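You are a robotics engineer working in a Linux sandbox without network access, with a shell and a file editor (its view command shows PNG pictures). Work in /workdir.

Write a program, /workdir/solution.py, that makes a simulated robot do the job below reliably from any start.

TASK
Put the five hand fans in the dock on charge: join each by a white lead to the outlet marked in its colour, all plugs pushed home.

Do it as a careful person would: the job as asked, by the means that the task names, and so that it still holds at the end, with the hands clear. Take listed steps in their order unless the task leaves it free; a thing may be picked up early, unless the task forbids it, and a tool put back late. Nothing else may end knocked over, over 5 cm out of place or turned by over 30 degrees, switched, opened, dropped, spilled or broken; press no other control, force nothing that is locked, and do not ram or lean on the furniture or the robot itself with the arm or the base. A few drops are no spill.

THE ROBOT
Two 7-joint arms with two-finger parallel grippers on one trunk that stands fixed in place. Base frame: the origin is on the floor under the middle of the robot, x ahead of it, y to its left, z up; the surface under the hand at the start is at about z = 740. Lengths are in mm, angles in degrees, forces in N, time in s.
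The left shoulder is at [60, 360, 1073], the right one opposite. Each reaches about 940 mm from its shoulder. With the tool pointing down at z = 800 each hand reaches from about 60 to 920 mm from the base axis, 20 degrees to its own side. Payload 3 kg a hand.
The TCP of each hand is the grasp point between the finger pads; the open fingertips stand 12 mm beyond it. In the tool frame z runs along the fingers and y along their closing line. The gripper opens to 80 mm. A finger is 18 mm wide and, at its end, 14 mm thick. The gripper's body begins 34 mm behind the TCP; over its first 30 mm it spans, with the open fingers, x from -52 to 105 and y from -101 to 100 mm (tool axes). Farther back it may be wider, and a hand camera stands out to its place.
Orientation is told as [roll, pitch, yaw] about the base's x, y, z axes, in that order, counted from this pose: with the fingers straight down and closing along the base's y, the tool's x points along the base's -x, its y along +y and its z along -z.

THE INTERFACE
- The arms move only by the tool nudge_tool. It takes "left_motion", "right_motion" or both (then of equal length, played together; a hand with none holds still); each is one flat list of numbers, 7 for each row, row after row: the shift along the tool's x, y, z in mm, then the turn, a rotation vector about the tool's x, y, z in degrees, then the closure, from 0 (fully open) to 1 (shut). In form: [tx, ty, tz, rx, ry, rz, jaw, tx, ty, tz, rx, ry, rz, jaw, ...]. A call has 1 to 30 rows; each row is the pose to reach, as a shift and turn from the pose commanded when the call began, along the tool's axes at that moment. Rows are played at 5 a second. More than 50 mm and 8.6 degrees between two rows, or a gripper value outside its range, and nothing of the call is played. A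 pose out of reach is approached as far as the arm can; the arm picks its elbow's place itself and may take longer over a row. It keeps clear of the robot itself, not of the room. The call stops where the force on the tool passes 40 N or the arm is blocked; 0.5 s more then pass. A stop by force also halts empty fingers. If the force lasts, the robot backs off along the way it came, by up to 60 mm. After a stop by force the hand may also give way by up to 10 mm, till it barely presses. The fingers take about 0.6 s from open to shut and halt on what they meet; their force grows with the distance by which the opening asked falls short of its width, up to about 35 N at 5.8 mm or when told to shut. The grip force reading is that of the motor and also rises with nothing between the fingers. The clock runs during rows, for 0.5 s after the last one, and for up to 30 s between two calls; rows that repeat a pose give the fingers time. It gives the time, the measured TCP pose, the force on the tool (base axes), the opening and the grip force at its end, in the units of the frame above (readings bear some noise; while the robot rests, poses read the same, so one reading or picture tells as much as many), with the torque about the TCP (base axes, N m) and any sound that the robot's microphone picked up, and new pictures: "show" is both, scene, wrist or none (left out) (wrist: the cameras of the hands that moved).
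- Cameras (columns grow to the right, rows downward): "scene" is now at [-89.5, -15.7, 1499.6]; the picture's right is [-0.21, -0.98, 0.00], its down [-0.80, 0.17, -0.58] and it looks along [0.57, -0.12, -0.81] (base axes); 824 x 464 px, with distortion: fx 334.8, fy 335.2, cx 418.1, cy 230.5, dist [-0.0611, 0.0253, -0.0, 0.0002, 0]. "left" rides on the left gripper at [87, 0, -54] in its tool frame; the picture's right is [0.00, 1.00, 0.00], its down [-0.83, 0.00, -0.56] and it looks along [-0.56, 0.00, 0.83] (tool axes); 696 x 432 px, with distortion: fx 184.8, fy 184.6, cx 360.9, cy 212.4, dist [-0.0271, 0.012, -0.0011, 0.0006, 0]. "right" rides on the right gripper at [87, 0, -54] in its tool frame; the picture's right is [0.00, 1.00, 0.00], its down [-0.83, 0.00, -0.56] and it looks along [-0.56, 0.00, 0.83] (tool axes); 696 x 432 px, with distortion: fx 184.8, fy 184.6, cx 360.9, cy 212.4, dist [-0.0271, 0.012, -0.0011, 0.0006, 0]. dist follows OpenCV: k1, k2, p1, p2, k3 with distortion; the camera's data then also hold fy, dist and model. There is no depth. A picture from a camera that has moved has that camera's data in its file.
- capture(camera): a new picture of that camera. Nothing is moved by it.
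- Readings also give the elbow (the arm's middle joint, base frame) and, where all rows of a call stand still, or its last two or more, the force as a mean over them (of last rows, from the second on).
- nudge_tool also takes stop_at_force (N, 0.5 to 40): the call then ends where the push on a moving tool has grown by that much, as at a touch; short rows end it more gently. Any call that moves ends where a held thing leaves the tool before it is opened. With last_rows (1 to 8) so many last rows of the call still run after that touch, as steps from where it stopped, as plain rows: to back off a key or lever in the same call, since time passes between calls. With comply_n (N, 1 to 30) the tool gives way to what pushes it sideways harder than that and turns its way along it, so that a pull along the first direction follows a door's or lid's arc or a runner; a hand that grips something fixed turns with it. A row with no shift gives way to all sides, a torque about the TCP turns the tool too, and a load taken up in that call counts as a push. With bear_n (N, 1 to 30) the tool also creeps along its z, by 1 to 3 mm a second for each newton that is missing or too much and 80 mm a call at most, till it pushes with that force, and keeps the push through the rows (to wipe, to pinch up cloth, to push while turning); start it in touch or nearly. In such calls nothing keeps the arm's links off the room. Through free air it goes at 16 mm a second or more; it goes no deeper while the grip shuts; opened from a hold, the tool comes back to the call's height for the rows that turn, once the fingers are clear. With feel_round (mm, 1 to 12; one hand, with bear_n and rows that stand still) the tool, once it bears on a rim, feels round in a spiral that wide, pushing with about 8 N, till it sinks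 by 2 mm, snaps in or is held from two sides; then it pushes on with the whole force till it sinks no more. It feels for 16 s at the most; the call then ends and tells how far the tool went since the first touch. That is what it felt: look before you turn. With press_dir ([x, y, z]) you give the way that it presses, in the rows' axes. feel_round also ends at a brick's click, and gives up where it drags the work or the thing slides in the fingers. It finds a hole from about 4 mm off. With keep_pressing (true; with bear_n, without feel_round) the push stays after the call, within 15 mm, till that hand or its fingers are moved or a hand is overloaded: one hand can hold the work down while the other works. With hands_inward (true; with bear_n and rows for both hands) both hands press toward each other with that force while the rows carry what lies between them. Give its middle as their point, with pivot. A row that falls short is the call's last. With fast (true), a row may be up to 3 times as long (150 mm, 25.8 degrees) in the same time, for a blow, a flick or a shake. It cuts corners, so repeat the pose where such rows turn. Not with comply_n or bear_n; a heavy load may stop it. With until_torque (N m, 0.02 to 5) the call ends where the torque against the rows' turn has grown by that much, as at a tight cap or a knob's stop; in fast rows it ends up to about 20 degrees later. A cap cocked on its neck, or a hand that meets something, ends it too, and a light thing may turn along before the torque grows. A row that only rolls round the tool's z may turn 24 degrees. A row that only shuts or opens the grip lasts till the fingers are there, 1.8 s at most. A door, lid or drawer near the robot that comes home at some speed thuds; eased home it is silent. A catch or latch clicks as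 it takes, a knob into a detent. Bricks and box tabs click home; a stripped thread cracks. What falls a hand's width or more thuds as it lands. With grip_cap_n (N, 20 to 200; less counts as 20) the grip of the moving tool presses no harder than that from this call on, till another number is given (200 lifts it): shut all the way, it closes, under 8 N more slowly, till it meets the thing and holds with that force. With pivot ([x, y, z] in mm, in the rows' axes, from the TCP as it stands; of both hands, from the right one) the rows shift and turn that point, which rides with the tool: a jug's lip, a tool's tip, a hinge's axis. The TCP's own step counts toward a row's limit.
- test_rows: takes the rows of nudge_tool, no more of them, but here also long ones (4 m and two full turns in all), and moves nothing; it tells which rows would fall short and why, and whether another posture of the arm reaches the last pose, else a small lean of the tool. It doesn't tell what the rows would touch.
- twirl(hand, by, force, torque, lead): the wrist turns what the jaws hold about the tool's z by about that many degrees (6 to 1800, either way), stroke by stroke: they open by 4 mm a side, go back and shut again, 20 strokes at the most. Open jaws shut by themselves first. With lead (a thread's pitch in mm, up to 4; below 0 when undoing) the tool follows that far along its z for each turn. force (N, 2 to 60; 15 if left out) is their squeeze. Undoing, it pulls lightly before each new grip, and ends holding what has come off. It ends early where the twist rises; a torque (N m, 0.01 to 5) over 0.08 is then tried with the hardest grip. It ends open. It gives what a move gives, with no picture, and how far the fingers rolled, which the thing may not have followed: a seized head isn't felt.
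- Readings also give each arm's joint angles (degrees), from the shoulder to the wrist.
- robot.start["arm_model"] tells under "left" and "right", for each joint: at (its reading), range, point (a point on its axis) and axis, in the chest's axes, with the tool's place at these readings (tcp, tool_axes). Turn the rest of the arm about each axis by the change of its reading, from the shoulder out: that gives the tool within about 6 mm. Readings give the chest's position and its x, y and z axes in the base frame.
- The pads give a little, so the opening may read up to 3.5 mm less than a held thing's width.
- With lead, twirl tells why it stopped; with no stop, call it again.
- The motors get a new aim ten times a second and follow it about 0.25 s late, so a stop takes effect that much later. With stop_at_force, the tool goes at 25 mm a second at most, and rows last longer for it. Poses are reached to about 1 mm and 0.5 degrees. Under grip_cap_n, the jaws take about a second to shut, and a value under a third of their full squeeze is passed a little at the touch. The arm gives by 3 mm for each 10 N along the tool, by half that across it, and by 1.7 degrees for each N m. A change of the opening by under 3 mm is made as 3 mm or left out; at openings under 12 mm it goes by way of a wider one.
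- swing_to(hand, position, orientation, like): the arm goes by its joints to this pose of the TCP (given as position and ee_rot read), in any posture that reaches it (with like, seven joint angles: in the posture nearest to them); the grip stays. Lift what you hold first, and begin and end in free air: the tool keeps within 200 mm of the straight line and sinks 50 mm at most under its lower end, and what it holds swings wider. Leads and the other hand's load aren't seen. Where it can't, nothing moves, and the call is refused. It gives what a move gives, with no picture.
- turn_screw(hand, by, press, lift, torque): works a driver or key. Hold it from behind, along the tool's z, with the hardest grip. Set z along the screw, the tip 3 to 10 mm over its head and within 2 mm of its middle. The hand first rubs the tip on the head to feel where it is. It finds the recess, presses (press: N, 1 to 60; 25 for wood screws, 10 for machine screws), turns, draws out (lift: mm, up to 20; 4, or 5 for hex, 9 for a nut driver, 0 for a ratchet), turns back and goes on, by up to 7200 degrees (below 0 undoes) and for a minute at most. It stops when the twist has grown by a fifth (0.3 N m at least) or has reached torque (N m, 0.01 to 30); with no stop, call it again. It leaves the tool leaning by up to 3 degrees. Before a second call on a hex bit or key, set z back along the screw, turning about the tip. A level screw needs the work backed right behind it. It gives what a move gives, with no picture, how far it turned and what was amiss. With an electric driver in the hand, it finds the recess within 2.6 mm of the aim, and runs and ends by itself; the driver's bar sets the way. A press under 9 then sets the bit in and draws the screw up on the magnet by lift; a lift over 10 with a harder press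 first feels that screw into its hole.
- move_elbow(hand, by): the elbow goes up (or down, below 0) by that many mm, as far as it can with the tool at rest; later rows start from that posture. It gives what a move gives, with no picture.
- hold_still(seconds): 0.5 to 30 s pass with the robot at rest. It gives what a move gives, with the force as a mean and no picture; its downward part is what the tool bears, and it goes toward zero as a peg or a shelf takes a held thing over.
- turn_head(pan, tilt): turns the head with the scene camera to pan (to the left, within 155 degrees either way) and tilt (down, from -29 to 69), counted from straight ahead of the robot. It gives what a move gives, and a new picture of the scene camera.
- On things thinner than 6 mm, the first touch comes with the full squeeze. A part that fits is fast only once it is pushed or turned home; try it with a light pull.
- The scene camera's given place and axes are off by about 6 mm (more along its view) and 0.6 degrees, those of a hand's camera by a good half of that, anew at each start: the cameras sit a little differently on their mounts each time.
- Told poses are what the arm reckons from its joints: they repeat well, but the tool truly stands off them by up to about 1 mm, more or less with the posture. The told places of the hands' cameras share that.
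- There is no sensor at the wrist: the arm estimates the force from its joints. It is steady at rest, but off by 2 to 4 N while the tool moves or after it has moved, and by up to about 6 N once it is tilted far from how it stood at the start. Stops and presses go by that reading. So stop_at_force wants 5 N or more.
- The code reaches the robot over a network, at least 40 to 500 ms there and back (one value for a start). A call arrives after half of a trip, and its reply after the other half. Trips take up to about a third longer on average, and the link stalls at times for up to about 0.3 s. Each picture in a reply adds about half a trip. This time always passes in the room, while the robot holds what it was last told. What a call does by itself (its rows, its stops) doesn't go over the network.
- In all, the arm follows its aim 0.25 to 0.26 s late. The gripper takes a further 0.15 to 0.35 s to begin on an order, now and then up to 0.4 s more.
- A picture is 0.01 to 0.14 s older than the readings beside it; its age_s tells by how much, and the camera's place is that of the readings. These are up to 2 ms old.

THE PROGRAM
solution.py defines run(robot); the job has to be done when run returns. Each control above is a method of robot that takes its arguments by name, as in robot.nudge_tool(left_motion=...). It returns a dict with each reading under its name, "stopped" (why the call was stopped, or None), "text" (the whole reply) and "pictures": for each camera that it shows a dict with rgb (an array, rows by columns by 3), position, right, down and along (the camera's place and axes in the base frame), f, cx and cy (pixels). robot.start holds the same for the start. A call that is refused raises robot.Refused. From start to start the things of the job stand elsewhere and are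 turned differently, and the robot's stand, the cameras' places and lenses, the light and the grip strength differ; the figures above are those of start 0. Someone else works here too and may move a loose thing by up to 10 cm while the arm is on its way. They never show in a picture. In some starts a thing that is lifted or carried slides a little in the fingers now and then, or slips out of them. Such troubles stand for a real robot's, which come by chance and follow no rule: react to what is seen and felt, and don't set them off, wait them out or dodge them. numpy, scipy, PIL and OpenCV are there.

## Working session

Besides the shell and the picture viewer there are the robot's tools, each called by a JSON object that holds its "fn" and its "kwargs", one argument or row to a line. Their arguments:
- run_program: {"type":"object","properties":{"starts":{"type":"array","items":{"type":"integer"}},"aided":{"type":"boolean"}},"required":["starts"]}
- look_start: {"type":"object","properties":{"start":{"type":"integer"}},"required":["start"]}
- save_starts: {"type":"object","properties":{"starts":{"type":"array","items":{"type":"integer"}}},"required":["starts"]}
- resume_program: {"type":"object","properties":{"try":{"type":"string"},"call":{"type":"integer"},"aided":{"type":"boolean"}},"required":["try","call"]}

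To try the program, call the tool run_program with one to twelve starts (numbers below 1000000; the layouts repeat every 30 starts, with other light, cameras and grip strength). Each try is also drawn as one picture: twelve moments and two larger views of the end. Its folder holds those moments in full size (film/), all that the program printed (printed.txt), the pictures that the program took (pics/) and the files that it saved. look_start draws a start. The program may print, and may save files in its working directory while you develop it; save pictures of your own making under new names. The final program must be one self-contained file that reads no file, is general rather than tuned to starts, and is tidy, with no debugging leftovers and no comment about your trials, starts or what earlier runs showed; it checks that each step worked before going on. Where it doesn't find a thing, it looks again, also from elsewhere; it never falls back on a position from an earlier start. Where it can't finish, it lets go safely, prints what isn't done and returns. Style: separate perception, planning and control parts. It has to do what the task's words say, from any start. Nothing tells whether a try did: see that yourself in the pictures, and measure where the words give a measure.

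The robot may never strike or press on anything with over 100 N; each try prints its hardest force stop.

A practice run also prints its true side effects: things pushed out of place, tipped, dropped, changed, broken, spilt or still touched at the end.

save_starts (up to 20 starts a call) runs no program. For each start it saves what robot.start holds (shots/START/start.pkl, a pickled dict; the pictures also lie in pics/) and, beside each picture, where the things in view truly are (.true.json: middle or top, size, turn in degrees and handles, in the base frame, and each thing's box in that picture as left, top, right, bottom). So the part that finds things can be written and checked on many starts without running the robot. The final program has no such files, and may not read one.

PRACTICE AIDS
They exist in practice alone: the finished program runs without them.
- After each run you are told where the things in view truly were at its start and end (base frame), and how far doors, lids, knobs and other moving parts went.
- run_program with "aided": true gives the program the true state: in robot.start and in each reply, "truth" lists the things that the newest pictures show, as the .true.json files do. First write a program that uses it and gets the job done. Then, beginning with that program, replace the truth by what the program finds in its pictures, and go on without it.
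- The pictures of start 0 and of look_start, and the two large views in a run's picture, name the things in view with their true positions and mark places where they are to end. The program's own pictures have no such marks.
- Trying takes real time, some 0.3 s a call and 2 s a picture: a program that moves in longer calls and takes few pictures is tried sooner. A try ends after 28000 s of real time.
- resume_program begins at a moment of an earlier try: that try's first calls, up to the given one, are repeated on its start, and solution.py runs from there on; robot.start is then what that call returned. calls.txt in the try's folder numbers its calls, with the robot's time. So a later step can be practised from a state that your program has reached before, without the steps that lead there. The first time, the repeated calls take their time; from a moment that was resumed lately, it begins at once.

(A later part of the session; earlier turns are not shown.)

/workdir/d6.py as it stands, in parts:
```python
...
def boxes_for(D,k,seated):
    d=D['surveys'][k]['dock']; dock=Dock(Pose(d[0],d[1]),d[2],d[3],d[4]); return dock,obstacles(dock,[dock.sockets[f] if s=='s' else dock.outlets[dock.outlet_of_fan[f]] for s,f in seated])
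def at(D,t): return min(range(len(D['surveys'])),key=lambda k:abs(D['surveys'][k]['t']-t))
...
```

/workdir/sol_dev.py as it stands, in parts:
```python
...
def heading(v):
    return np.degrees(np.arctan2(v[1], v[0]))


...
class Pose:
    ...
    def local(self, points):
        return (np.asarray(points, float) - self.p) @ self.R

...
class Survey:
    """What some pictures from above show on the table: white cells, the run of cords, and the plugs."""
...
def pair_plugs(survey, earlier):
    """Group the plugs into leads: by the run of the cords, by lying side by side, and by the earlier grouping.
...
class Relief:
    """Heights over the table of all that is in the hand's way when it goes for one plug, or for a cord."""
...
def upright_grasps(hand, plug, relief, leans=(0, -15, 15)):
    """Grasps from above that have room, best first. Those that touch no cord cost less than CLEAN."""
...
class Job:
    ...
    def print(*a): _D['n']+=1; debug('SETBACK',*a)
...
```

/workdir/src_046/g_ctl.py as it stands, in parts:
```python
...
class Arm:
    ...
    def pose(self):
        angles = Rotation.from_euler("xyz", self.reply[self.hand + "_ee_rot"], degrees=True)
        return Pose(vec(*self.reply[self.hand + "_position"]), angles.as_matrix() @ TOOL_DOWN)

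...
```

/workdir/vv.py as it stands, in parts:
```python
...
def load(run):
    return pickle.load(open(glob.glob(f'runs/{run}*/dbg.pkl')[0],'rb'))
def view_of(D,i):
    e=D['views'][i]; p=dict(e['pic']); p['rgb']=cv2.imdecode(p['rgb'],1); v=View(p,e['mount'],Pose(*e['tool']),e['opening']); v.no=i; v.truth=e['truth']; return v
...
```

```bash
cd /workdir && cat src/h_job.py | tail -n +421
```

```text
                         or self.clear_away(arm, survey, plug, hole) or self.haul(arm, survey, plug.shape, hole)):
            return None
        plan = plan or self.plan_carry(arm, survey, self.lead, plug, hole, np.inf, [])
        if not plan:
            raise Setback(f"the {plug.shape.name} plug can't be got at")
        relief = Relief(survey, self.leads, plug, with_own_cord=False)
        self.carries_in_a_row += 1
        self.carry(arm, self.lead, plug, *plan)
        if faces_tip(arm.station, plug) and self.can_insert(arm, [], leaning_station(arm.hand, plug, relief.table), hole):
            return self.regrasp(arm, plug, relief)
        debug("no regrasp", faces_tip(arm.station, plug))  #DBG
        self.let_go(arm)
        return None

    def clear_away(self, arm, survey, plug, hole):
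        """Carry off a plug that keeps the fingers from this one, if there is one that can be taken."""
        for lead, other in [(lead, other) for lead in self.leads for other in lead.plugs if other is not plug]:
            if np.linalg.norm(other.pose.p - plug.pose.p) > 65:
                continue
            grasps = upright_grasps(arm.hand, plug, Relief(survey, self.leads, plug).without([other]))
            plan = any(grasp.cost < CLEAN + 4 for grasp in grasps) and self.plan_carry(
                arm, survey, lead, other, hole if lead is self.lead else None, CLEAN, [(plug.pose.p, 85.0)] * 2)
            if plan:
                self.carry(arm, lead, other, *plan)
                self.let_go(arm)
                return True
        return False

    # ---- plugging in

    def check_hold(self, arm, view, held):
        if arm.width < 5:
            raise Setback(f"the {held.shape.name} plug slipped out of the fingers")
        seen = plug_in_fingers(view, Plug(held.shape, arm.pose @ held.pose))
        debug_plug("held", view, seen)  #DBG
        pose = arm.pose.inverse() @ seen.pose
        debug("held change", held.pose.local(pose.p), rotvec_of(held.pose.R.T @ pose.R), arm.width)  #DBG
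        return Plug(held.shape, pose) if seen.score > 0.3 else held

    def check_hole(self, arm, view, shape, hole):
        """The hole, moved sideways to where the picture that shows the held plug has it."""
        frame = Pose(hole, arm.dock.frame.R)
        aside = find_middle(view, frame, (-22, 6), 20.0)
        debug("hole", aside)  #DBG
        return frame.apply((0, aside, 0)) if abs(aside) < 2.6 else hole

    def push(self, arm, start, mouth, force=PUSH_FORCE):
        """Push straight down from start. Returns how far the hand then is below mouth, and ahead of it."""
        arm.move(start.at_height(mouth.p[2] - 20), step=1.3, stop_at_force=max(force - max(arm.force[2], 0), 6))
        debug("push", arm.pose.p - mouth.p, arm.force, arm.snapped, arm.width)  #DBG
        drift, _, height = (arm.pose.p - mouth.p) @ arm.dock.frame.R
        if arm.force[2] > 10:
            arm.move(arm.station.shifted(0.25 * arm.force[2] * UP), step=2)
        return -height, drift

    def work_home(self, arm, held, hole, lean, depth, drift):
        """Drive home a plug that sticks part way, leaning it against the way that each push drives the hand.

        It is never pulled out, as that would lift a fan."""
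        shape, tried = held.shape, [lean] * int(depth < 4.5)
        for _ in range(9):
            if depth > shape.tip[0] + 2.5:      # the fingers have slid along the plug
                depth = 3.5
                arm.open(shape.body[1] + 4)
                arm.go(arm.station.at_height(leaning_mouth(hole, held, arm.dock, lean).p[2] - depth), step=2)
                if abs(arm.shut() - shape.body[1] + 0.7) > 1.5:
                    return
            wanted = lean + 2.5 * drift * (abs(drift) > 1.2) - 1
            lean = min(LEANS, key=lambda other: abs(other - wanted) + 7 * tried.count(other))
            tried.append(lean)
            debug("lean", lean)  #DBG
            mouth = leaning_mouth(hole, held, arm.dock, lean)
            arm.move(mouth.shifted(-depth * UP), step=1.0, stop_at_force=14.0)
            depth, drift = self.push(arm, arm.station, mouth)
            if arm.snapped:
                return

    def sweep(self, arm, mouth, side):
        """Brush a cord off the hole with the held plug's tip, coming from this side."""
        start, end = mouth.shifted(13 * side + 1.5 * UP), mouth.shifted(-6 * side + 1.5 * UP)
        arm.go(start.shifted(9 * UP), step=4)
        debug("sweep", side)  #DBG
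        if self.lower(arm, start) < 1.2:
            arm.move(end, step=2, stop_at_force=6.0)

    def transfer(self, arm, survey, held, hole):
        """Bring the held plug upright over its hole."""
        start, over = arm.station, insertion_station(hole, held, arm.dock, 70)
        near = replace(over, tilt=25.0).shifted(10 * UP)
        landing = landing_place(Relief(survey, self.leads).without(self.lead.plugs, self.lead.cord), hole)
        ways = transfer_ways(start, near, self.lead, arm.dock, landing)
        way = next((way for way in ways if arm.can_follow(*way, near)), ways[-1])
        debug("transfer", [w is way for w in ways].index(True), len(ways), arm.dock.frame.local(landing))  #DBG
        if held.shape is SMALL and way is not ways[-1]:
            yaw = arm.dock.yaw
            self.lead.large = Plug(LARGE, lying(LARGE, landing + 35 * direction(yaw), yaw + 180, arm.dock.table), 0.5)
        arm.go(start.shifted(25 * UP + 6 * unit(over.p - start.p)), step=10, rest=0)
        back = way[:-3:-1]  #DBG
        for part in ([way[:3], way[3:9], way[9:10], way[10:11]] if len(way) > 9 else []):  #DBG
            arm.move(*part, step=16, rest=0); debug_scene(self)  #DBG
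        way = way[11:] if len(way) > 9 else way  #DBG
        if arm.move(*way, near, step=16 if held.shape is SMALL else 28, rest=0) not in (None, OUT_OF_REACH):
            raise Setback(f"the {held.shape.name} plug didn't get to its hole")
        self.way_back = [near, *way[:-3:-1]]
        self.way_back = [near, *back]  #DBG
        clear = over.shifted(vec(-62, 0, 5))
        arm.ease_wrist(over, over.shifted(-100 * UP), clear, clear.shifted(100 * UP))

    def find_hole(self, arm, held, hole):
        """Feel round till the held plug's tip goes in. Returns (place, lean, depth, drift) after a firm push."""
        forward, left, _ = arm.dock.frame.R.T
        trials, sides, face = list(SEARCH_PATTERN), [left, -left, -forward], 0.3
        while trials:
            x, y, lean = trials[0]
            place = hole + x * forward + y * left
            mouth = leaning_mouth(place, held, arm.dock, lean)
            debug("aim", trials[0])  #DBG
            depth, drift = self.push(arm, arm.close_in(mouth, (4, 2.5)), mouth, FEELING_FORCE)
            if arm.snapped or depth > face + 0.9:
                if not arm.snapped or depth < held.shape.tip[0] - 1:
                    depth, drift = self.push(arm, arm.station, mouth)
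                if arm.snapped or depth > face + 1.9:
                    return place, lean, depth, drift
            arm.go(arm.station.shifted((max(depth, 0) + 4) * UP), step=3, rest=0)
            if depth < -2 and sides:
                self.sweep(arm, mouth, sides.pop(0))
            else:
                trials.pop(0)
                face = max(depth, -1.0)
        return None

    def plug_in(self, arm, held, hole):
        shape, view = held.shape, arm.look()
        held, hole = self.check_hold(arm, view, held), self.check_hole(arm, view, shape, hole)
        arm.close_in(leaning_mouth(hole, held, arm.dock, 0), (22, 9))
        arm.snapped = False
        entry = self.find_hole(arm, held, hole)
        if entry and not arm.snapped:
            self.work_home(arm, held, *entry)
        if not arm.snapped:
            debug_after(self, arm)  #DBG
            raise Setback(f"the {shape.name} plug didn't go into its hole")
        self.let_go(arm)
        arm.move(arm.station.shifted(-60 * arm.aim.R[:, 2] + 10 * UP), step=20, rest=0)
        debug_after(self, arm)  #DBG

    # ---- one fan

    def recover(self, arm):
        """Lay back what the fingers hold, and get clear."""
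        if self.taken_at and arm.width > 5:
            if self.way_back:
                arm.move(arm.station.at_height(self.way_back[0].p[2]), *self.way_back, step=20, rest=0)
            arm.move(*self.route(arm, self.taken_at), self.taken_at.shifted(14 * UP), step=20)
            self.touch_down(arm, self.taken_at, 1.0)
        self.let_go(arm)

    def advance(self, arm, fan, shape, failures):
        """Look at the table and do the next thing that brings this fan's plug nearer to its hole."""
        self.approached = None
        survey, hole = self.survey(arm), self.hole(arm, shape, fan)
        plug = self.lead.plug(shape)
        if failures >= (3 if plug else 1) and (self.spread(arm, survey, hole) or self.haul(arm, survey, shape, hole)):
            return
        if not plug:
            raise Setback(f"the {shape.name} plug isn't in sight")
        held = self.pick(arm, survey, plug, hole)
        if held:
            self.transfer(arm, survey, held, hole)
            self.plug_in(arm, held, hole)
            self.seated.add((shape, fan))

    def hand_for(self, fan, shape, other):
        """The hand on the side of the plug or its fan, or else the other one."""
        plug, dock = self.lead.plug(shape), self.working.dock
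        offset = dock.frame.local(plug.pose.p)[1] if plug else 0.0
        side = offset if abs(offset) > 190 else ROW[fan] or (-plug.axis[1] if plug and shape is SMALL else self.working.side)
        other = other and (not plug or abs(plug.pose.p[1]) < 260)
        return "left" if (side > 0) != other else "right"

    def seat(self, fan, shape):
        self.begin_plug()
        in_a_row = 0
        for _ in range(STEPS_PER_PLUG):
            try:
                arm = self.take_over(self.hand_for(fan, shape, self.setbacks % 5 > 2))
                self.advance(arm, fan, shape, in_a_row)
                in_a_row = 0
            except Setback as setback:
                print(f"Trying again: {setback}.")
                if isinstance(setback, Blocked) and self.approached:
                    self.blocked.append(self.approached)
                self.recover(self.working)
                self.setbacks, in_a_row = self.setbacks + 1, in_a_row + 1
            if (shape, fan) in self.seated:
                return True
            if in_a_row == 6:
                break
        return False

    def connect(self, fan):
        dock = self.working.dock
        if (SMALL, fan) in self.seated:
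            self.lead = min((lead for lead in self.leads if lead.socket is not None),
                            key=lambda lead: np.linalg.norm(lead.socket - dock.sockets[fan]))
        else:
            free = [lead for lead in self.leads if lead.socket is None]
            if not free:
                return
            self.lead = lead_for(fan, self.lacking(SMALL), free, dock)
            if not self.seat(fan, SMALL):
                return
            self.lead.small, self.lead.cord, self.lead.socket = None, None, dock.sockets[fan]
        if self.seat(fan, LARGE):
            self.leads.remove(self.lead)

    # ---- all fans

    def lacking(self, shape):
        return [fan for fan in range(len(ROW)) if (shape, fan) not in self.seated]

    def work(self):
        for arm in self.arms.values():
            self.park(arm)
        self.rough_dock = self.find_dock()
        for _ in range(ROUNDS):
            fans = self.lacking(LARGE)
            if not fans:
                break
            self.overview()
            while fans:
                fan = next_fan(fans, self.working.dock)
                debug("FAN", fan, self.working.dock.edge)  #DBG
                self.connect(fan)
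                fans.remove(fan)
            self.check_dock()

    def finish(self):
        """Get the hands clear and tell what is left undone."""
        if self.working:
            if self.working.width < LOOSE_OPENING - 2 or self.taken_at:
                self.recover(self.working)
            with contextlib.suppress(Setback):
                self.park(self.working)
        for shape in (SMALL, LARGE):
            for fan in self.lacking(shape):
                print(f"Not done: the {shape.name} plug for fan {fan + 1} from the left isn't home.")
        _print("seated", len(self.seated), "setbacks", _D["n"])  #DBG


def run(robot):
    job = Job(robot)
    try:
        job.work()
    except Setback as setback:
        print(f"Stopping: {setback}.")
    finally:
        job.finish()
        debug_end(robot)  #DBG
```

```bash
cd /workdir && cat d21.py && cat src/e_table.py src/e_trail.py
```

```text
from d6 import *
D=load('047_start27'); k=at(D,1018); seated=[(s,f) for s in 'sl' for f in (0,1,2,3)]; hand='right'
dock,b=boxes_for(D,k,seated); dock.edge=-168; S=Survey([view_of(D,i) for i in D['surveys'][k]['views']],dock,b); L=pair_plugs(S,[])
lead=L[0]; print([dock.frame.local(p.pose.p) for p in lead.plugs])
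t=time.time(); R=Relief(S,L).without(lead.plugs,lead.cord); P=straight_places(hand,R,dock.sockets[4],[]); print(time.time()-t)
for s,l in P: print(dock.frame.local(s.p),heading(s.R[:,0]),dock.frame.local(l.p),heading(l.R[:,0]))
plug=lead.large; G=[g for g in upright_grasps(hand,plug,Relief(S,L,plug)) if g.cost<CLEAN]; print(len(G),G[0].cost,G[0].station)
for st in spreading_way(hand,G[0].station,plug,lifting_foot(dock,lead),P[0][1],P[0][0],False,R): print(st.p,st.angles)


# ============================================================================
# Perception: the leads on the table
# ============================================================================

STEPS = np.array([(3, 0), (3, 1), (2, 1), (2, 2), (1, 2), (1, 3)])
STEPS = np.vstack([STEPS @ np.linalg.matrix_power([[0, 1], [-1, 0]], k) for k in range(4)])
STEP_ANGLES = np.degrees(np.arctan2(STEPS[:, 1], STEPS[:, 0]))


def oriented(profile, angle, radius):
    """A filter kernel from a profile(along, across), in cells."""
    x, y = np.mgrid[-radius:radius + 1, -radius:radius + 1]
    c, s, _ = direction(angle)
    return profile(c * x + s * y, c * y - s * x).astype(np.float32)


def cord_profile(along, across):
    kernel = (1 - (across / 1.3) ** 2) * np.exp(-0.5 * (across / 1.3) ** 2 - 0.5 * (along / 2.0) ** 2)
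    return np.where(kernel > 0, kernel / kernel[kernel > 0].sum(), -kernel / kernel[kernel < 0].sum())


def plug_profile(along, across):
    body = (abs(along) < 6.5) & (abs(across) < 2.3)
    flanks = (abs(along) < 9) & (abs(across) > 5.5) & (abs(across) < 7.5)
    beyond = (abs(along) > 11.5) & (abs(along) < 14) & (abs(across) > 1.5) & (abs(across) < 5)
    return body / body.sum() - 0.35 * flanks / flanks.sum() - 0.35 * beyond / beyond.sum()


class Survey:
    """What some pictures from above show on the table: white cells, the run of cords, and the plugs."""
    CELL = 2.0
    WELL_SEEN = 450.0       # the cost (distance times slant) up to which a view is trusted to show every plug
    XS, YS = np.arange(-280.0, 300.0, CELL), np.arange(-640.0, 640.0, CELL)

    def __init__(self, views, dock, boxes=DOCK_BOXES):
        self.dock, self.boxes, self.pictures = dock, boxes, views
        self.views = [view.without([dock.frame.apply(box_corners(*box)) for box in boxes]) for view in views]
        grid = plane_grid(dock.frame, self.XS, self.YS, CORD_RADIUS + 1 - HUB_HEIGHT)
        self.cost = np.full(grid.shape[:2], np.inf)
        self.white = np.zeros(grid.shape[:2], np.float32)
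        self.colour = np.zeros(grid.shape, np.float32)
        self.ridge = np.zeros((len(STEPS) // 2,) + grid.shape[:2], np.float32)
        seeds = []
        for view in self.views:
            seeds += self._add(view, grid)
        self.known = np.isfinite(self.cost)
        self.plugs = self._identify(seeds)

    def _add(self, view, grid):
        ray = view.camera.p - grid
        slant = np.linalg.norm(ray, axis=2) / ray[..., 2]
        valid = view.sees(grid) & (slant < 2.2)
        level = np.where(valid, view.sample(grid, view.whiteness), 9).astype(np.float32)
        ground = cv2.morphologyEx(level, cv2.MORPH_OPEN, np.ones((21, 21), np.uint8))
        white = np.clip((level - ground - 0.25) / 0.5, 0, 1) * valid
        inside = cv2.distanceTransform(valid.astype(np.uint8), cv2.DIST_L2, 3)
        cost = np.where(valid, slant ** 2 * ray[..., 2] + 60 * np.maximum(5 - inside, 0), np.inf)
        better = cost < self.cost
        self.cost[better], self.white[better] = cost[better], white[better]
        self.colour[better] = view.sample(grid)[better]
        for k, ridge in enumerate(self.ridge):
            ridge[better] = cv2.filter2D(white, -1, oriented(cord_profile, STEP_ANGLES[k], 5))[better]
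        angles = np.arange(0, 180, 15)
        match = np.array([cv2.filter2D(white, -1, oriented(plug_profile, a, 15)) for a in angles])
        top = match.max(0)
        cells = np.argwhere((top > 0.62) & (top == ndimage.maximum_filter(top, 9)))
        return [(cost[i, j], i, j, angles[np.argmax(match[:, i, j])]) for i, j in cells]

    def _identify(self, seeds):
        found, tried = [], []
        for cost, i, j, angle in sorted(seeds):
            place = self.place((i, j))
            settled = any(p.score > 0.6 and np.linalg.norm(p.spine(7)[1:-1] - place, axis=1).min() < 11 for p in found)
            poor = cost > min(1.6 * self.cost[i, j], self.WELL_SEEN + 150)
            if settled or poor or any(np.linalg.norm(place - t) < 3 for t in tried):
                continue
            tried.append(place)
            plug = identify_plug(self.views, place, self.dock.yaw + angle, self.dock.table)
            if plug and plug.score > 0.38:
                found.append(plug)
        plugs = []
        for plug in sorted(found, key=lambda p: -p.score):
            if all(np.linalg.norm(plug.spine(7)[2:-2, None] - p.spine(7)[1:-1], axis=2).min() > 7 for p in plugs):
                plugs.append(plug)
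        return plugs

    def place(self, cells):
        cells = np.asarray(cells)
        return self.dock.frame.apply(np.stack([self.XS[cells[..., 0]], self.YS[cells[..., 1]],
                                               np.full(cells.shape[:-1], CORD_RADIUS - HUB_HEIGHT)], -1))

    def cell(self, points):
        local = self.dock.frame.local(points)
        return tuple(np.clip(np.rint((local[..., k] - axis[0]) / self.CELL), 0, len(axis) - 1).astype(int)
                     for k, axis in enumerate((self.XS, self.YS)))

    def shows_well(self, point):
        return self.cost[self.cell(point)] < self.WELL_SEEN

    def front_edge(self):
        """The table's near edge, as x in the dock's frame: the first marked change of colour toward the robot."""
        shades = np.log(self.colour + 20)
        bare = self.known & (self.white < 0.1)
        rows = [i for i, x in enumerate(self.XS) if x < -90 and bare[i].sum() > 60]
        profile = np.array([np.median(shades[i][bare[i]], axis=0) for i in rows])
        change = np.linalg.norm(profile[4:] - profile[:-4], axis=1)
        marked = (change > 0.35 * change.max()) & (change == ndimage.maximum_filter(change, 9))
        return self.XS[rows[2 + np.flatnonzero(marked)[-1]]]

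    @cached_property
    def _network(self):
        """A graph of (cell, heading) in which steps along a cord are cheap and bends and gaps are dear."""
        passable = cv2.dilate((self.white > 0.4).astype(np.uint8), np.ones((5, 5), np.uint8))
        passable[:4] = passable[-4:] = passable[:, :4] = passable[:, -4:] = 0
        cells = np.argwhere(passable)
        number = np.full(passable.shape, -1)
        number[tuple(cells.T)] = np.arange(len(cells))
        sources, targets, costs, n = [], [], [], len(STEPS)
        for k, step in enumerate(STEPS):
            start = np.flatnonzero(number[tuple((cells + step).T)] >= 0)
            trail = [tuple((cells[start] + np.rint(step * share).astype(int)).T) for share in (0.5, 1.0)]
            lack = np.mean([1 - np.clip(self.ridge[k % (n // 2)][t] / 0.6, 0, 1) for t in trail], axis=0)
            gap = np.mean([1 - self.white[t] for t in trail], axis=0)
            cost = np.linalg.norm(step) * self.CELL * (0.1 + lack ** 2 + 4 * gap ** 2)
            for bend in range(-2, 3):
                sources.append(start * n + (k + bend) % n)
                targets.append(number[trail[1]] * n + k)
                costs.append(cost + 0.8 * bend ** 2 + 0.5 * (abs(bend) > 1))
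        graph = sparse.csr_matrix((np.concatenate(costs), (np.concatenate(sources), np.concatenate(targets))),
                                  shape=(len(cells) * n,) * 2)
        return cells, graph

    def _nodes(self, plug, sign):
        cells, _ = self._network
        near = np.flatnonzero(np.linalg.norm((self.place(cells) - plug.tail)[:, :2], axis=1) < 3.5)
        ways = np.flatnonzero(abs(wrap(STEP_ANGLES + self.dock.yaw - heading(sign * plug.axis))) < 25)
        return (near[:, None] * len(STEPS) + ways).ravel()

    def trace(self, plug, others):
        """For each other plug, (doubt, points) of the best run of cord from this plug to it."""
        cells, graph = self._network
        sources = self._nodes(plug, -1)
        runs = [(np.inf, None)] * len(others)
        if len(sources):
            cost, before, _ = dijkstra(graph, indices=sources, min_only=True, return_predecessors=True, limit=400)
            for k, other in enumerate(others):
                ends = self._nodes(other, 1)
                if len(ends) and np.isfinite(cost[ends].min()):
                    path = [ends[np.argmin(cost[ends])]]
                    while before[path[-1]] >= 0:
                        path.append(before[path[-1]])
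                    points = self.place(cells[np.array(path[::-1]) // len(STEPS)])
                    length = np.linalg.norm(np.diff(points, axis=0), axis=1).sum()
                    runs[k] = (cost[path[0]] - 0.1 * length + 0.5 * abs(length - CORD_LENGTH), points)
        return runs


def plug_at(view, plug):
    """A plug as one close picture shows it where it was seen before, or None if it isn't there."""
    seen = best_of(refit([view], Plug(plug.shape, plug.pose.shifted(shift * plug.axis)), (4, 3, 2, 1.5))
                   for shift in (0, -3, 3))
    if seen.score > 0.5 and apart(seen, plug) < 6:
        return seen
    return plug if rate_filling([view], Plug(plug.shape, plug.pose, 1.0)).score > 0.55 else None


def plug_near(view, plug, dock):
    """A plug that may have slid and swung a little since it was laid down flat, or None."""
    found = [refit([view], Plug(plug.shape, plug.pose.shifted(shift * plug.axis)), (4, 3, 2, 1.5))
             for shift in (0, -4, 4, -8, 8)]
    if best_of(found).score < 0.7:
        found += [other for other in Survey([view], dock).plugs if other.shape is plug.shape and apart(other, plug) < 35]
    return best_of(found) if best_of(found).score > 0.35 else None


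@dataclass(eq=False)
class Lead:
    """A lead's plugs, as far as they lie on the table, and the run of its cord where it could be followed."""
    small: Plug = None
    large: Plug = None
    cord: np.ndarray = None
    doubt: float = 0.0
    socket: np.ndarray = None       # where its small plug is home, once it is
    lane: float = 0.0               # from then on, the y in the dock's frame over which its cord can be lifted

    def plug(self, shape):
        return self.small if shape is SMALL else self.large

    @property
    def plugs(self):
        return [plug for plug in (self.small, self.large) if plug]

    @property
    def middle(self):
        if self.cord is not None:
            return self.cord.mean(0)
        return np.mean([plug.tail - 60 * plug.axis for plug in self.plugs], axis=0)


def apart(a, b, limit=np.inf):
    """How unlike two plugs lie."""
    if not (a and b):
        return limit
    return min(np.linalg.norm(a.pose.p - b.pose.p) + 0.2 * abs(wrap(heading(a.axis) - heading(b.axis))), limit)


def unlike(a, b):
    return apart(a.small, b.small, 100) + apart(a.large, b.large, 100)


def pair_plugs(survey, earlier):
    """Group the plugs into leads: by the run of the cords, by lying side by side, and by the earlier grouping.

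    Plugs that were seen earlier and lie where this survey shows little are kept."""
    plugs = survey.plugs + [old for lead in earlier for old in lead.plugs if not survey.shows_well(old.pose.p)
                            and all(np.linalg.norm(old.pose.p - p.pose.p) > 16 for p in survey.plugs)]
    smalls, larges = ([p for p in plugs if p.shape is shape] for shape in (SMALL, LARGE))
    starts = [Lead(small) for small in smalls] + [Lead(socket=old.socket) for old in earlier if old.socket is not None]
    runs = [survey.trace(small, larges) for small in smalls]
    cost = np.full((len(starts) + len(larges),) * 2, 60.0)
    cost[len(starts):, len(larges):] = 0
    for (i, start), (j, large) in itertools.product(enumerate(starts), enumerate(larges)):
        if start.small:
            beside = start.small.pose.local(large.pose.p)
            hints = [0.3 * unlike(Lead(start.small, large), old) for old in earlier]
            hints.append(5 + 2 * np.hypot(beside[0], abs(beside[1]) - 38)
                         + 60 * np.linalg.norm(start.small.axis - large.axis))
            cost[i, j] = 0.7 * min(runs[i][j][0], 130) + min(60, *hints) + 40 * (1.5 - start.small.score - large.score)
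            if min(start.small.score, large.score) > 0.6 and apart(start.small, large) < CORD_LENGTH:
                cost[i, j] = min(cost[i, j], 105 + 0.08 * cost[i, j])
        else:
            seen = tether_evidence(survey, large, start.socket) if large in survey.plugs else 0.4
            debug("  tether", survey.dock.frame.local(large.pose.p)[:2].round(), seen) if seen and large in survey.plugs else 0  #DBG
            cost[i, j] = (15 + 100 * max(0.75 - large.score, 0) + 170 * max(0.62 - seen, 0)
                          + 200 * (np.linalg.norm(large.tail - start.socket) > CORD_LENGTH + 40))
            for old in earlier:
                mine = old.socket is start.socket
                cost[i, j] += 0.15 * apart(large, old.large, 200) if mine else 35 * (apart(large, old.large) < 10)
    leads = []
    for i, j in zip(*linear_sum_assignment(cost)):
        lead = starts[i] if i < len(starts) else Lead()
        lead.large, lead.doubt = larges[j] if j < len(larges) else None, cost[i, j]
        if lead.small and lead.large and runs[i][j][0] < 100:
            lead.cord = runs[i][j][1]
        if lead.socket is not None or sum(plug.score for plug in lead.plugs) > 0.58:
            leads.append(lead)
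    return leads


# ============================================================================
# Perception: a cord in space
# ============================================================================

CORD_STEP = 5.0
HIGHEST_ARCH = 125.0        # over the hub
BENDS = np.array([(0, 0, 0)] + [size * direction(a) for size, count in ((0.14, 6), (0.34, 9))
                                for a in np.arange(count) * 360 / count])[:, :2]


def inside_boxes(points, boxes, margin=0.0):
    low, high = np.array(boxes, float).transpose(1, 0, 2)
    return ((points[..., None, :] > low - margin) & (points[..., None, :] < high + margin)).all(-1).any(-1)


def cord_evidence(views, points, ways):
    """How clearly the pictures show a white cord through these points along these ways, from 0 to 1."""
    total, weights = np.zeros(len(points)), np.full(len(points), 0.25)
    for view in views:
        pixels = view.project(points)
        along = view.project(points + ways) - pixels
        distance = np.linalg.norm(points - view.camera.p, axis=1)
        across = along[:, ::-1] * (1, -1) / (np.linalg.norm(along, axis=1)[:, None] + 1e-9)
        across *= (1.6 + CORD_RADIUS * view.focal[0] / np.maximum(view.camera.local(points)[:, 2], 40))[:, None]
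        grid = (pixels + across * vec(0, -1, 1, -0.45, 0.45)[:, None, None]).astype(np.float32)
        middle, left, right, *flanks = cv2.remap(view.whiteness, grid, None, cv2.INTER_LINEAR)
        lighter = np.clip((middle - np.maximum(left, right)) / 0.3, 0, 1)
        borders = [np.clip(np.maximum(abs(flank - beside), middle - beside) / 0.2, 0, 1)
                   for flank, beside in zip(flanks, (left, right))]
        pale = np.clip((middle - view.white_level + 1.05) / 0.35, 0, 1)
        weight = cv2.remap(view.clear, grid[:1], None, cv2.INTER_NEAREST)[0] * np.minimum(220 / distance, 1) ** 3
        total += weight * pale * (0.2 + 0.35 * lighter + 0.45 * borders[0] * borders[1])
        weights += weight
    return total / weights


def follow_cord(views, dock, start, way, length, goal=None):
    """The run of the cord that leaves this point this way, by a beam search through all the pictures.

    With a goal, it has to end there. Returns its points and the evidence for each."""
    points, ways, merit, trail = start[None], way[None], np.zeros(1), []
    for left in np.arange(length - CORD_STEP, -1, -CORD_STEP):
        side = np.cross(ways, np.where(abs(ways[:, 2:]) < 0.8, UP, UP[::-1]))
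        side /= np.linalg.norm(side, axis=1)[:, None]
        ways = (ways[:, None] + BENDS @ np.stack([side, np.cross(ways, side)], 1)).reshape(-1, 3)
        ways /= np.linalg.norm(ways, axis=1)[:, None]
        parents, bends = np.divmod(np.arange(len(ways)), len(BENDS))
        points = points[parents] + CORD_STEP * ways
        local, evidence = dock.frame.local(points), cord_evidence(views, points, ways)
        solid = inside_boxes(local, DOCK_BOXES[:2], -2) | (local[:, 2] < 0.5 - HUB_HEIGHT) & (local[:, 0] > dock.edge)
        merit = merit[parents] + evidence - 1.5 * (BENDS[bends] ** 2).sum(1) - solid - (local[:, 2] > HIGHEST_ARCH)
        if goal is not None:
            merit -= 0.1 * np.maximum(np.linalg.norm(points - goal, axis=1) - 0.97 * left - 12, 0)
        order = np.argsort(-merit)[:3000]
        cells = np.rint(np.hstack([points[order] / 1.5, ways[order] / 0.3])).astype(np.int64) @ 1009 ** np.arange(6)
        keep = order[np.sort(np.unique(cells, return_index=True)[1])[:450]]
        points, ways, merit = points[keep], ways[keep], merit[keep]
        trail.append((parents[keep], points, evidence[keep]))
    index, run = 0, []
    for parents, points, evidence in reversed(trail):
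        run.append((*points[index], evidence[index]))
        index = parents[index]
    run = np.array(run[::-1])
    return run[:, :3], run[:, 3]


def follow_tether(survey, plug, socket):
    return follow_cord(survey.pictures, survey.dock, plug.tail, -plug.axis, CORD_LENGTH - 25, socket + 55 * UP)


def tether_evidence(survey, plug, socket):
    """How clearly a cord runs from this plug on the table to the plug that stands in this socket, from 0 to 1."""
    if np.linalg.norm(plug.tail - socket - 55 * UP) > CORD_LENGTH - 15:
        return 0.0
    _, evidence = follow_tether(survey, plug, socket)
    return (evidence.mean() + evidence[:40].mean()) / 2


def find_lane(survey, plug, socket):
    """The y, in the dock's frame, toward which a plugged cord can be lifted without catching under a fan's loop:
    the side on which it passes the loops if it lies low there, else that of its free plug."""
    cord, evidence = follow_tether(survey, plug, socket)
    cord, row = survey.dock.frame.local(cord), survey.dock.frame.local(socket)[1]
    k = np.argmax(cord[:, 0] > 12)
    debug("  lane", cord[k], evidence[:k + 1].mean())  #DBG
    if k and cord[k, 2] < 15 and evidence[:k + 1].mean() > 0.5:
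        return row + 1.5 * (cord[k, 1] - row)
    return cord[0, 1]
```

```bash
cd /workdir && cat d6.py && cat src/g_ctl.py && cat > d23.py <<'EOF'
from d6 import *
D=load('047_start27'); k=at(D,1018); seated=[(s,f) for s in 'sl' for f in (0,1,2,3)]; hand='right'
dock,b=boxes_for(D,k,seated); dock.edge=-168; S=Survey([view_of(D,i) for i in D['surveys'][k]['views']],dock,b); L=pair_plugs(S,[])
for lead in L: print([(p.shape.name,dock.frame.local(p.pose.p).round(),round(heading(p.axis)),round(p.roll),round(p.pitch)) for p in lead.plugs])
lead=L[0]
plug=lead.large; R=Relief(S,L,plug); G=upright_grasps(hand,plug,R); print(len(G))
for g in G[:5]: print(g.cost,g.station,g.opening)
import cv2
h=np.clip(np.nan_to_num(R.heights,neginf=0),0,30)/30*255
cv2.imwrite('v/m.png',cv2.resize(np.hstack([h[::-1,::-1][100:,250:480],S.white[::-1,::-1][100:,250:480]*255]).astype(np.uint8),None,fx=3,fy=3,interpolation=cv2.INTER_NEAREST))
EOF
python3 build.py; python3 d23.py
```

```text
from vv import *
from t_sur import show
def boxes_for(D,k,seated):
    d=D['surveys'][k]['dock']; dock=Dock(Pose(d[0],d[1]),d[2],d[3],d[4]); return dock,obstacles(dock,[dock.sockets[f] if s=='s' else dock.outlets[dock.outlet_of_fan[f]] for s,f in seated])
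def at(D,t): return min(range(len(D['surveys'])),key=lambda k:abs(D['surveys'][k]['t']-t))
def why(run,items):
    D=load(run); ims=[]
    for t,hand,c,seated in items:
        k=at(D,t); dock,b=boxes_for(D,k,seated); S=Survey([view_of(D,i) for i in D['surveys'][k]['views']],dock,b); L=pair_plugs(S,[])
        p=min(S.plugs,key=lambda p:np.linalg.norm(dock.frame.local(p.pose.p)[:2]-c)); R=Relief(S,L,p); st=leaning_station(hand,p,R.table)
        P=st.pose.apply(hand_points(p.shape.body[1]+6,p.shape.body[1]))
        print(t,p.roll,p.pitch,p.lowest,st.yaw,R.blockage(P),leaning_grasp(hand,p,R) is not None)
        im=show(S); h=np.kron(R.heights>0,np.ones((2,2),bool)); im[h]=im[h]*0.5+(100,60,0)
        bad=R.heights[S.cell(P)]>P[:,2]-R.table
        for q,bb in zip(dock.frame.local(P),bad):
            if q[2]<-25 or bb: cv2.circle(im,(int(q[1]-S.YS[0]),int(q[0]-S.XS[0])),1 if bb else 0,(255,0,0) if bb else (0,255,255),-1)
        y=int(c[1]-S.YS[0]); ims.append(cv2.resize(im[90:330,y-150:y+150],None,fx=1.4,fy=1.4))
    save('v/m.png',np.hstack(ims))
if __name__=='__main__': why('021_start1',[(201,'right',(-125,131),[('s',2)]),(563,'left',(-114,195),[('s',2),('l',2)]),(908,'right',(-91,-195),[('s',2),('l',2),('s',3)])])


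# ============================================================================
# Control
# ============================================================================

OUT_OF_REACH = "out of reach"


class Setback(Exception):
    """A step didn't work out; the job looks again and goes on from what it finds."""


class Blocked(Setback):
    """An arm didn't get through."""


class Arm:
    """One arm with its gripper and camera."""

    def __init__(self, robot, hand):
        self.robot, self.hand, self.side = robot, hand, SIDE[hand]
        self.shoulder = SHOULDER * (1, self.side, 1)
        self.reply = robot.start
        self.mount = np.zeros(6)
        self.dock = None
        self.snapped = False            # whether a plug has been heard to go home
        self.opening = min(self.width, FULL_OPENING)
        self.station = Station(np.zeros(3))
        self._adopt_pose()

    @property
    def pose(self):
        angles = Rotation.from_euler("xyz", self.reply[self.hand + "_ee_rot"], degrees=True)
        return Pose(vec(*self.reply[self.hand + "_position"]), angles.as_matrix() @ TOOL_DOWN)

    @property
    def width(self):
        return self.reply[self.hand + "_grip_width"]

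    @property
    def force(self):
        return vec(*self.reply[self.hand + "_contact_force"])

    def _adopt_pose(self):
        """Count from the measured pose, as the robot does after a stop."""
        self.aim = self.pose
        pitch, roll, yaw = Rotation.from_matrix(self.aim.R @ TOOL_DOWN).as_euler("yxz", degrees=True)
        self.station = Station(self.aim.p, self.station.yaw + wrap(yaw - self.station.yaw), -pitch, roll)

    def _note(self, reply):
        self.reply = reply
        self.snapped |= any(line.startswith("heard") and "snap" in line for line in reply["text"].splitlines())
        debug_reply(self, reply)  #DBG

    def _path(self, stations, step, angle):
        path, here = [], self.station
        for goal in stations:
            swing = np.linalg.norm(goal.angles - here.angles)
            count = max(1, int(np.ceil(max(np.linalg.norm(goal.p - here.p) / step, swing / angle))))
            path += [here.toward(goal, (k + 1) / count) for k in range(count)]
            here = goal
        return path

    def _rows(self, path):
        closure = 1 - self.opening / FULL_OPENING
        rows = [(*self.aim.local(s.p), *rotvec_of(self.aim.R.T @ s.pose.R), closure) for s in path]
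        return {self.hand + "_motion": [float(value) for row in rows for value in row]}

    def can_follow(self, *stations):
        for step, angle in ((30, 10), (45, 14), (65, 18), (100, 25), (200, 45), (400, 90)):
            path = self._path(stations, step, angle)
            if len(path) <= 30:
                try:
                    return "fall short" not in self.robot.test_rows(**self._rows(path))["text"]
                except self.robot.Refused:
                    break
        return False

    def move(self, *stations, step=40.0, rest=1, **options):
        """Go through these stations. Returns why the move ended early, or None."""
        path = self._path(stations, step, 7.5)
        path += path[-1:] * rest
        for start in range(0, len(path), 20):
            part = path[start:start + 20]
            try:
                self._note(self.robot.nudge_tool(**self._rows(part), **options))
            except self.robot.Refused as refusal:
                self._adopt_pose()
                return str(refusal)
            self.station, self.aim = part[-1], part[-1].pose
            short = OUT_OF_REACH in self.reply["text"] or np.linalg.norm(self.pose.p - self.aim.p) > 12
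            if self.reply["stopped"] or short:
                self._adopt_pose()
                return self.reply["stopped"] or (OUT_OF_REACH if short else None)
        return None

    def go(self, *stations, **options):
        """A move that has to get through."""
        why = self.move(*stations, **options)
        if why:
            debug("stopped", why[:90], self.force)  #DBG
            raise Blocked(f"the {self.hand} arm didn't get through")

    def close_in(self, target, heights, **options):
        """Come down over a target by stages, each making up for what the arm missed sideways in the last."""
        offset = np.zeros(3)
        for height in heights:
            self.go(target.shifted(height * UP + offset), step=14, **options)
            offset = offset + np.clip(0.9 * (target.p - self.pose.p) * (1, 1, 0), -2, 2)
        return target.shifted(offset)

    def open(self, opening):
        self.opening = opening
        self.move(self.station, rest=2)

    def shut(self, gently=False):
        """Shut the fingers. Returns the width of what they hold."""
        self.opening = 0.0
        for _ in range(2):
            if not self.move(self.station, rest=6 if gently else 2, grip_cap_n=20 if gently else 200):
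                break
        return self.width

    def ease_wrist(self, goal, *stations):
        """Go to goal in a posture from which the further stations are in reach. If need be the wrist is taken round
        first: the hand leans back, turns aside, leans forward again and turns back."""
        detours = [[]] + [[replace(goal, tilt=tilt), replace(goal, tilt=tilt, yaw=goal.yaw + swing),
                           replace(goal, yaw=goal.yaw + swing)]
                          for tilt in (10, -15) for swing in (40, -40, 70, -70, 100, -100)]
        for further in (stations, stations, stations[:1]):
            detour = next((way for way in detours if self.can_follow(*way, goal, *further)), None)
            debug("ease", detour and detour[1].angles, self.reply[self.hand + "_joint angles"]) if detour != [] else 0  #DBG
            if detour is not None and not self.move(*detour, goal, step=16, rest=2) and self.can_follow(*further):
                return
        self.go(goal, step=16, rest=2)

    def look(self):
        reply = self.robot.capture(camera=self.hand)
        view = View(reply["pictures"][self.hand], self.mount, self.pose, self.width)
        debug_view(self, reply, view)  #DBG
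        return view

    def _swing(self, place):
        like = [-self.side * heading(place - self.shoulder), -20, 0, 145, 0, 58, 0]
        try:
            self._note(self.robot.swing_to(hand=self.hand, position=[float(v) for v in place],
                                           orientation=[0.0, 0.0, 0.0], like=[float(v) for v in like]))
        except self.robot.Refused:
            return False
        self.station = Station(place)
        self._adopt_pose()
        return np.linalg.norm(self.pose.p - place) < 20

    def withdraw(self, place):
        """Rise clear of everything and swing to this place, into the posture in the middle of the joints' ranges."""
        high = self.station.at_height(max(self.station.p[2], place[2]))
        unfolded = high.shifted(150 * unit((high.p - self.shoulder) * (1, 1, 0)))
        for station in (high, replace(high, tilt=0.0), unfolded, replace(unfolded, tilt=0.0),
                        high.toward(Station(place), 0.5), Station(place), None):
            if station:
                self.move(station, rest=0)
            if (self.pose.p[2] > place[2] - 50 or not station) and self._swing(place):
                return
            debug("withdraw failed", self.pose.p, self.reply[self.hand + "_joint angles"])  #DBG
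        if np.linalg.norm(self.pose.p - place) > 40:
            raise Setback(f"the {self.hand} arm couldn't draw back")
[('small', array([  -2., -141.,  -30.]), 108, 0, 0), ('large', array([ -74., -129.,  -29.]), 109, 0, 0)]
0
```

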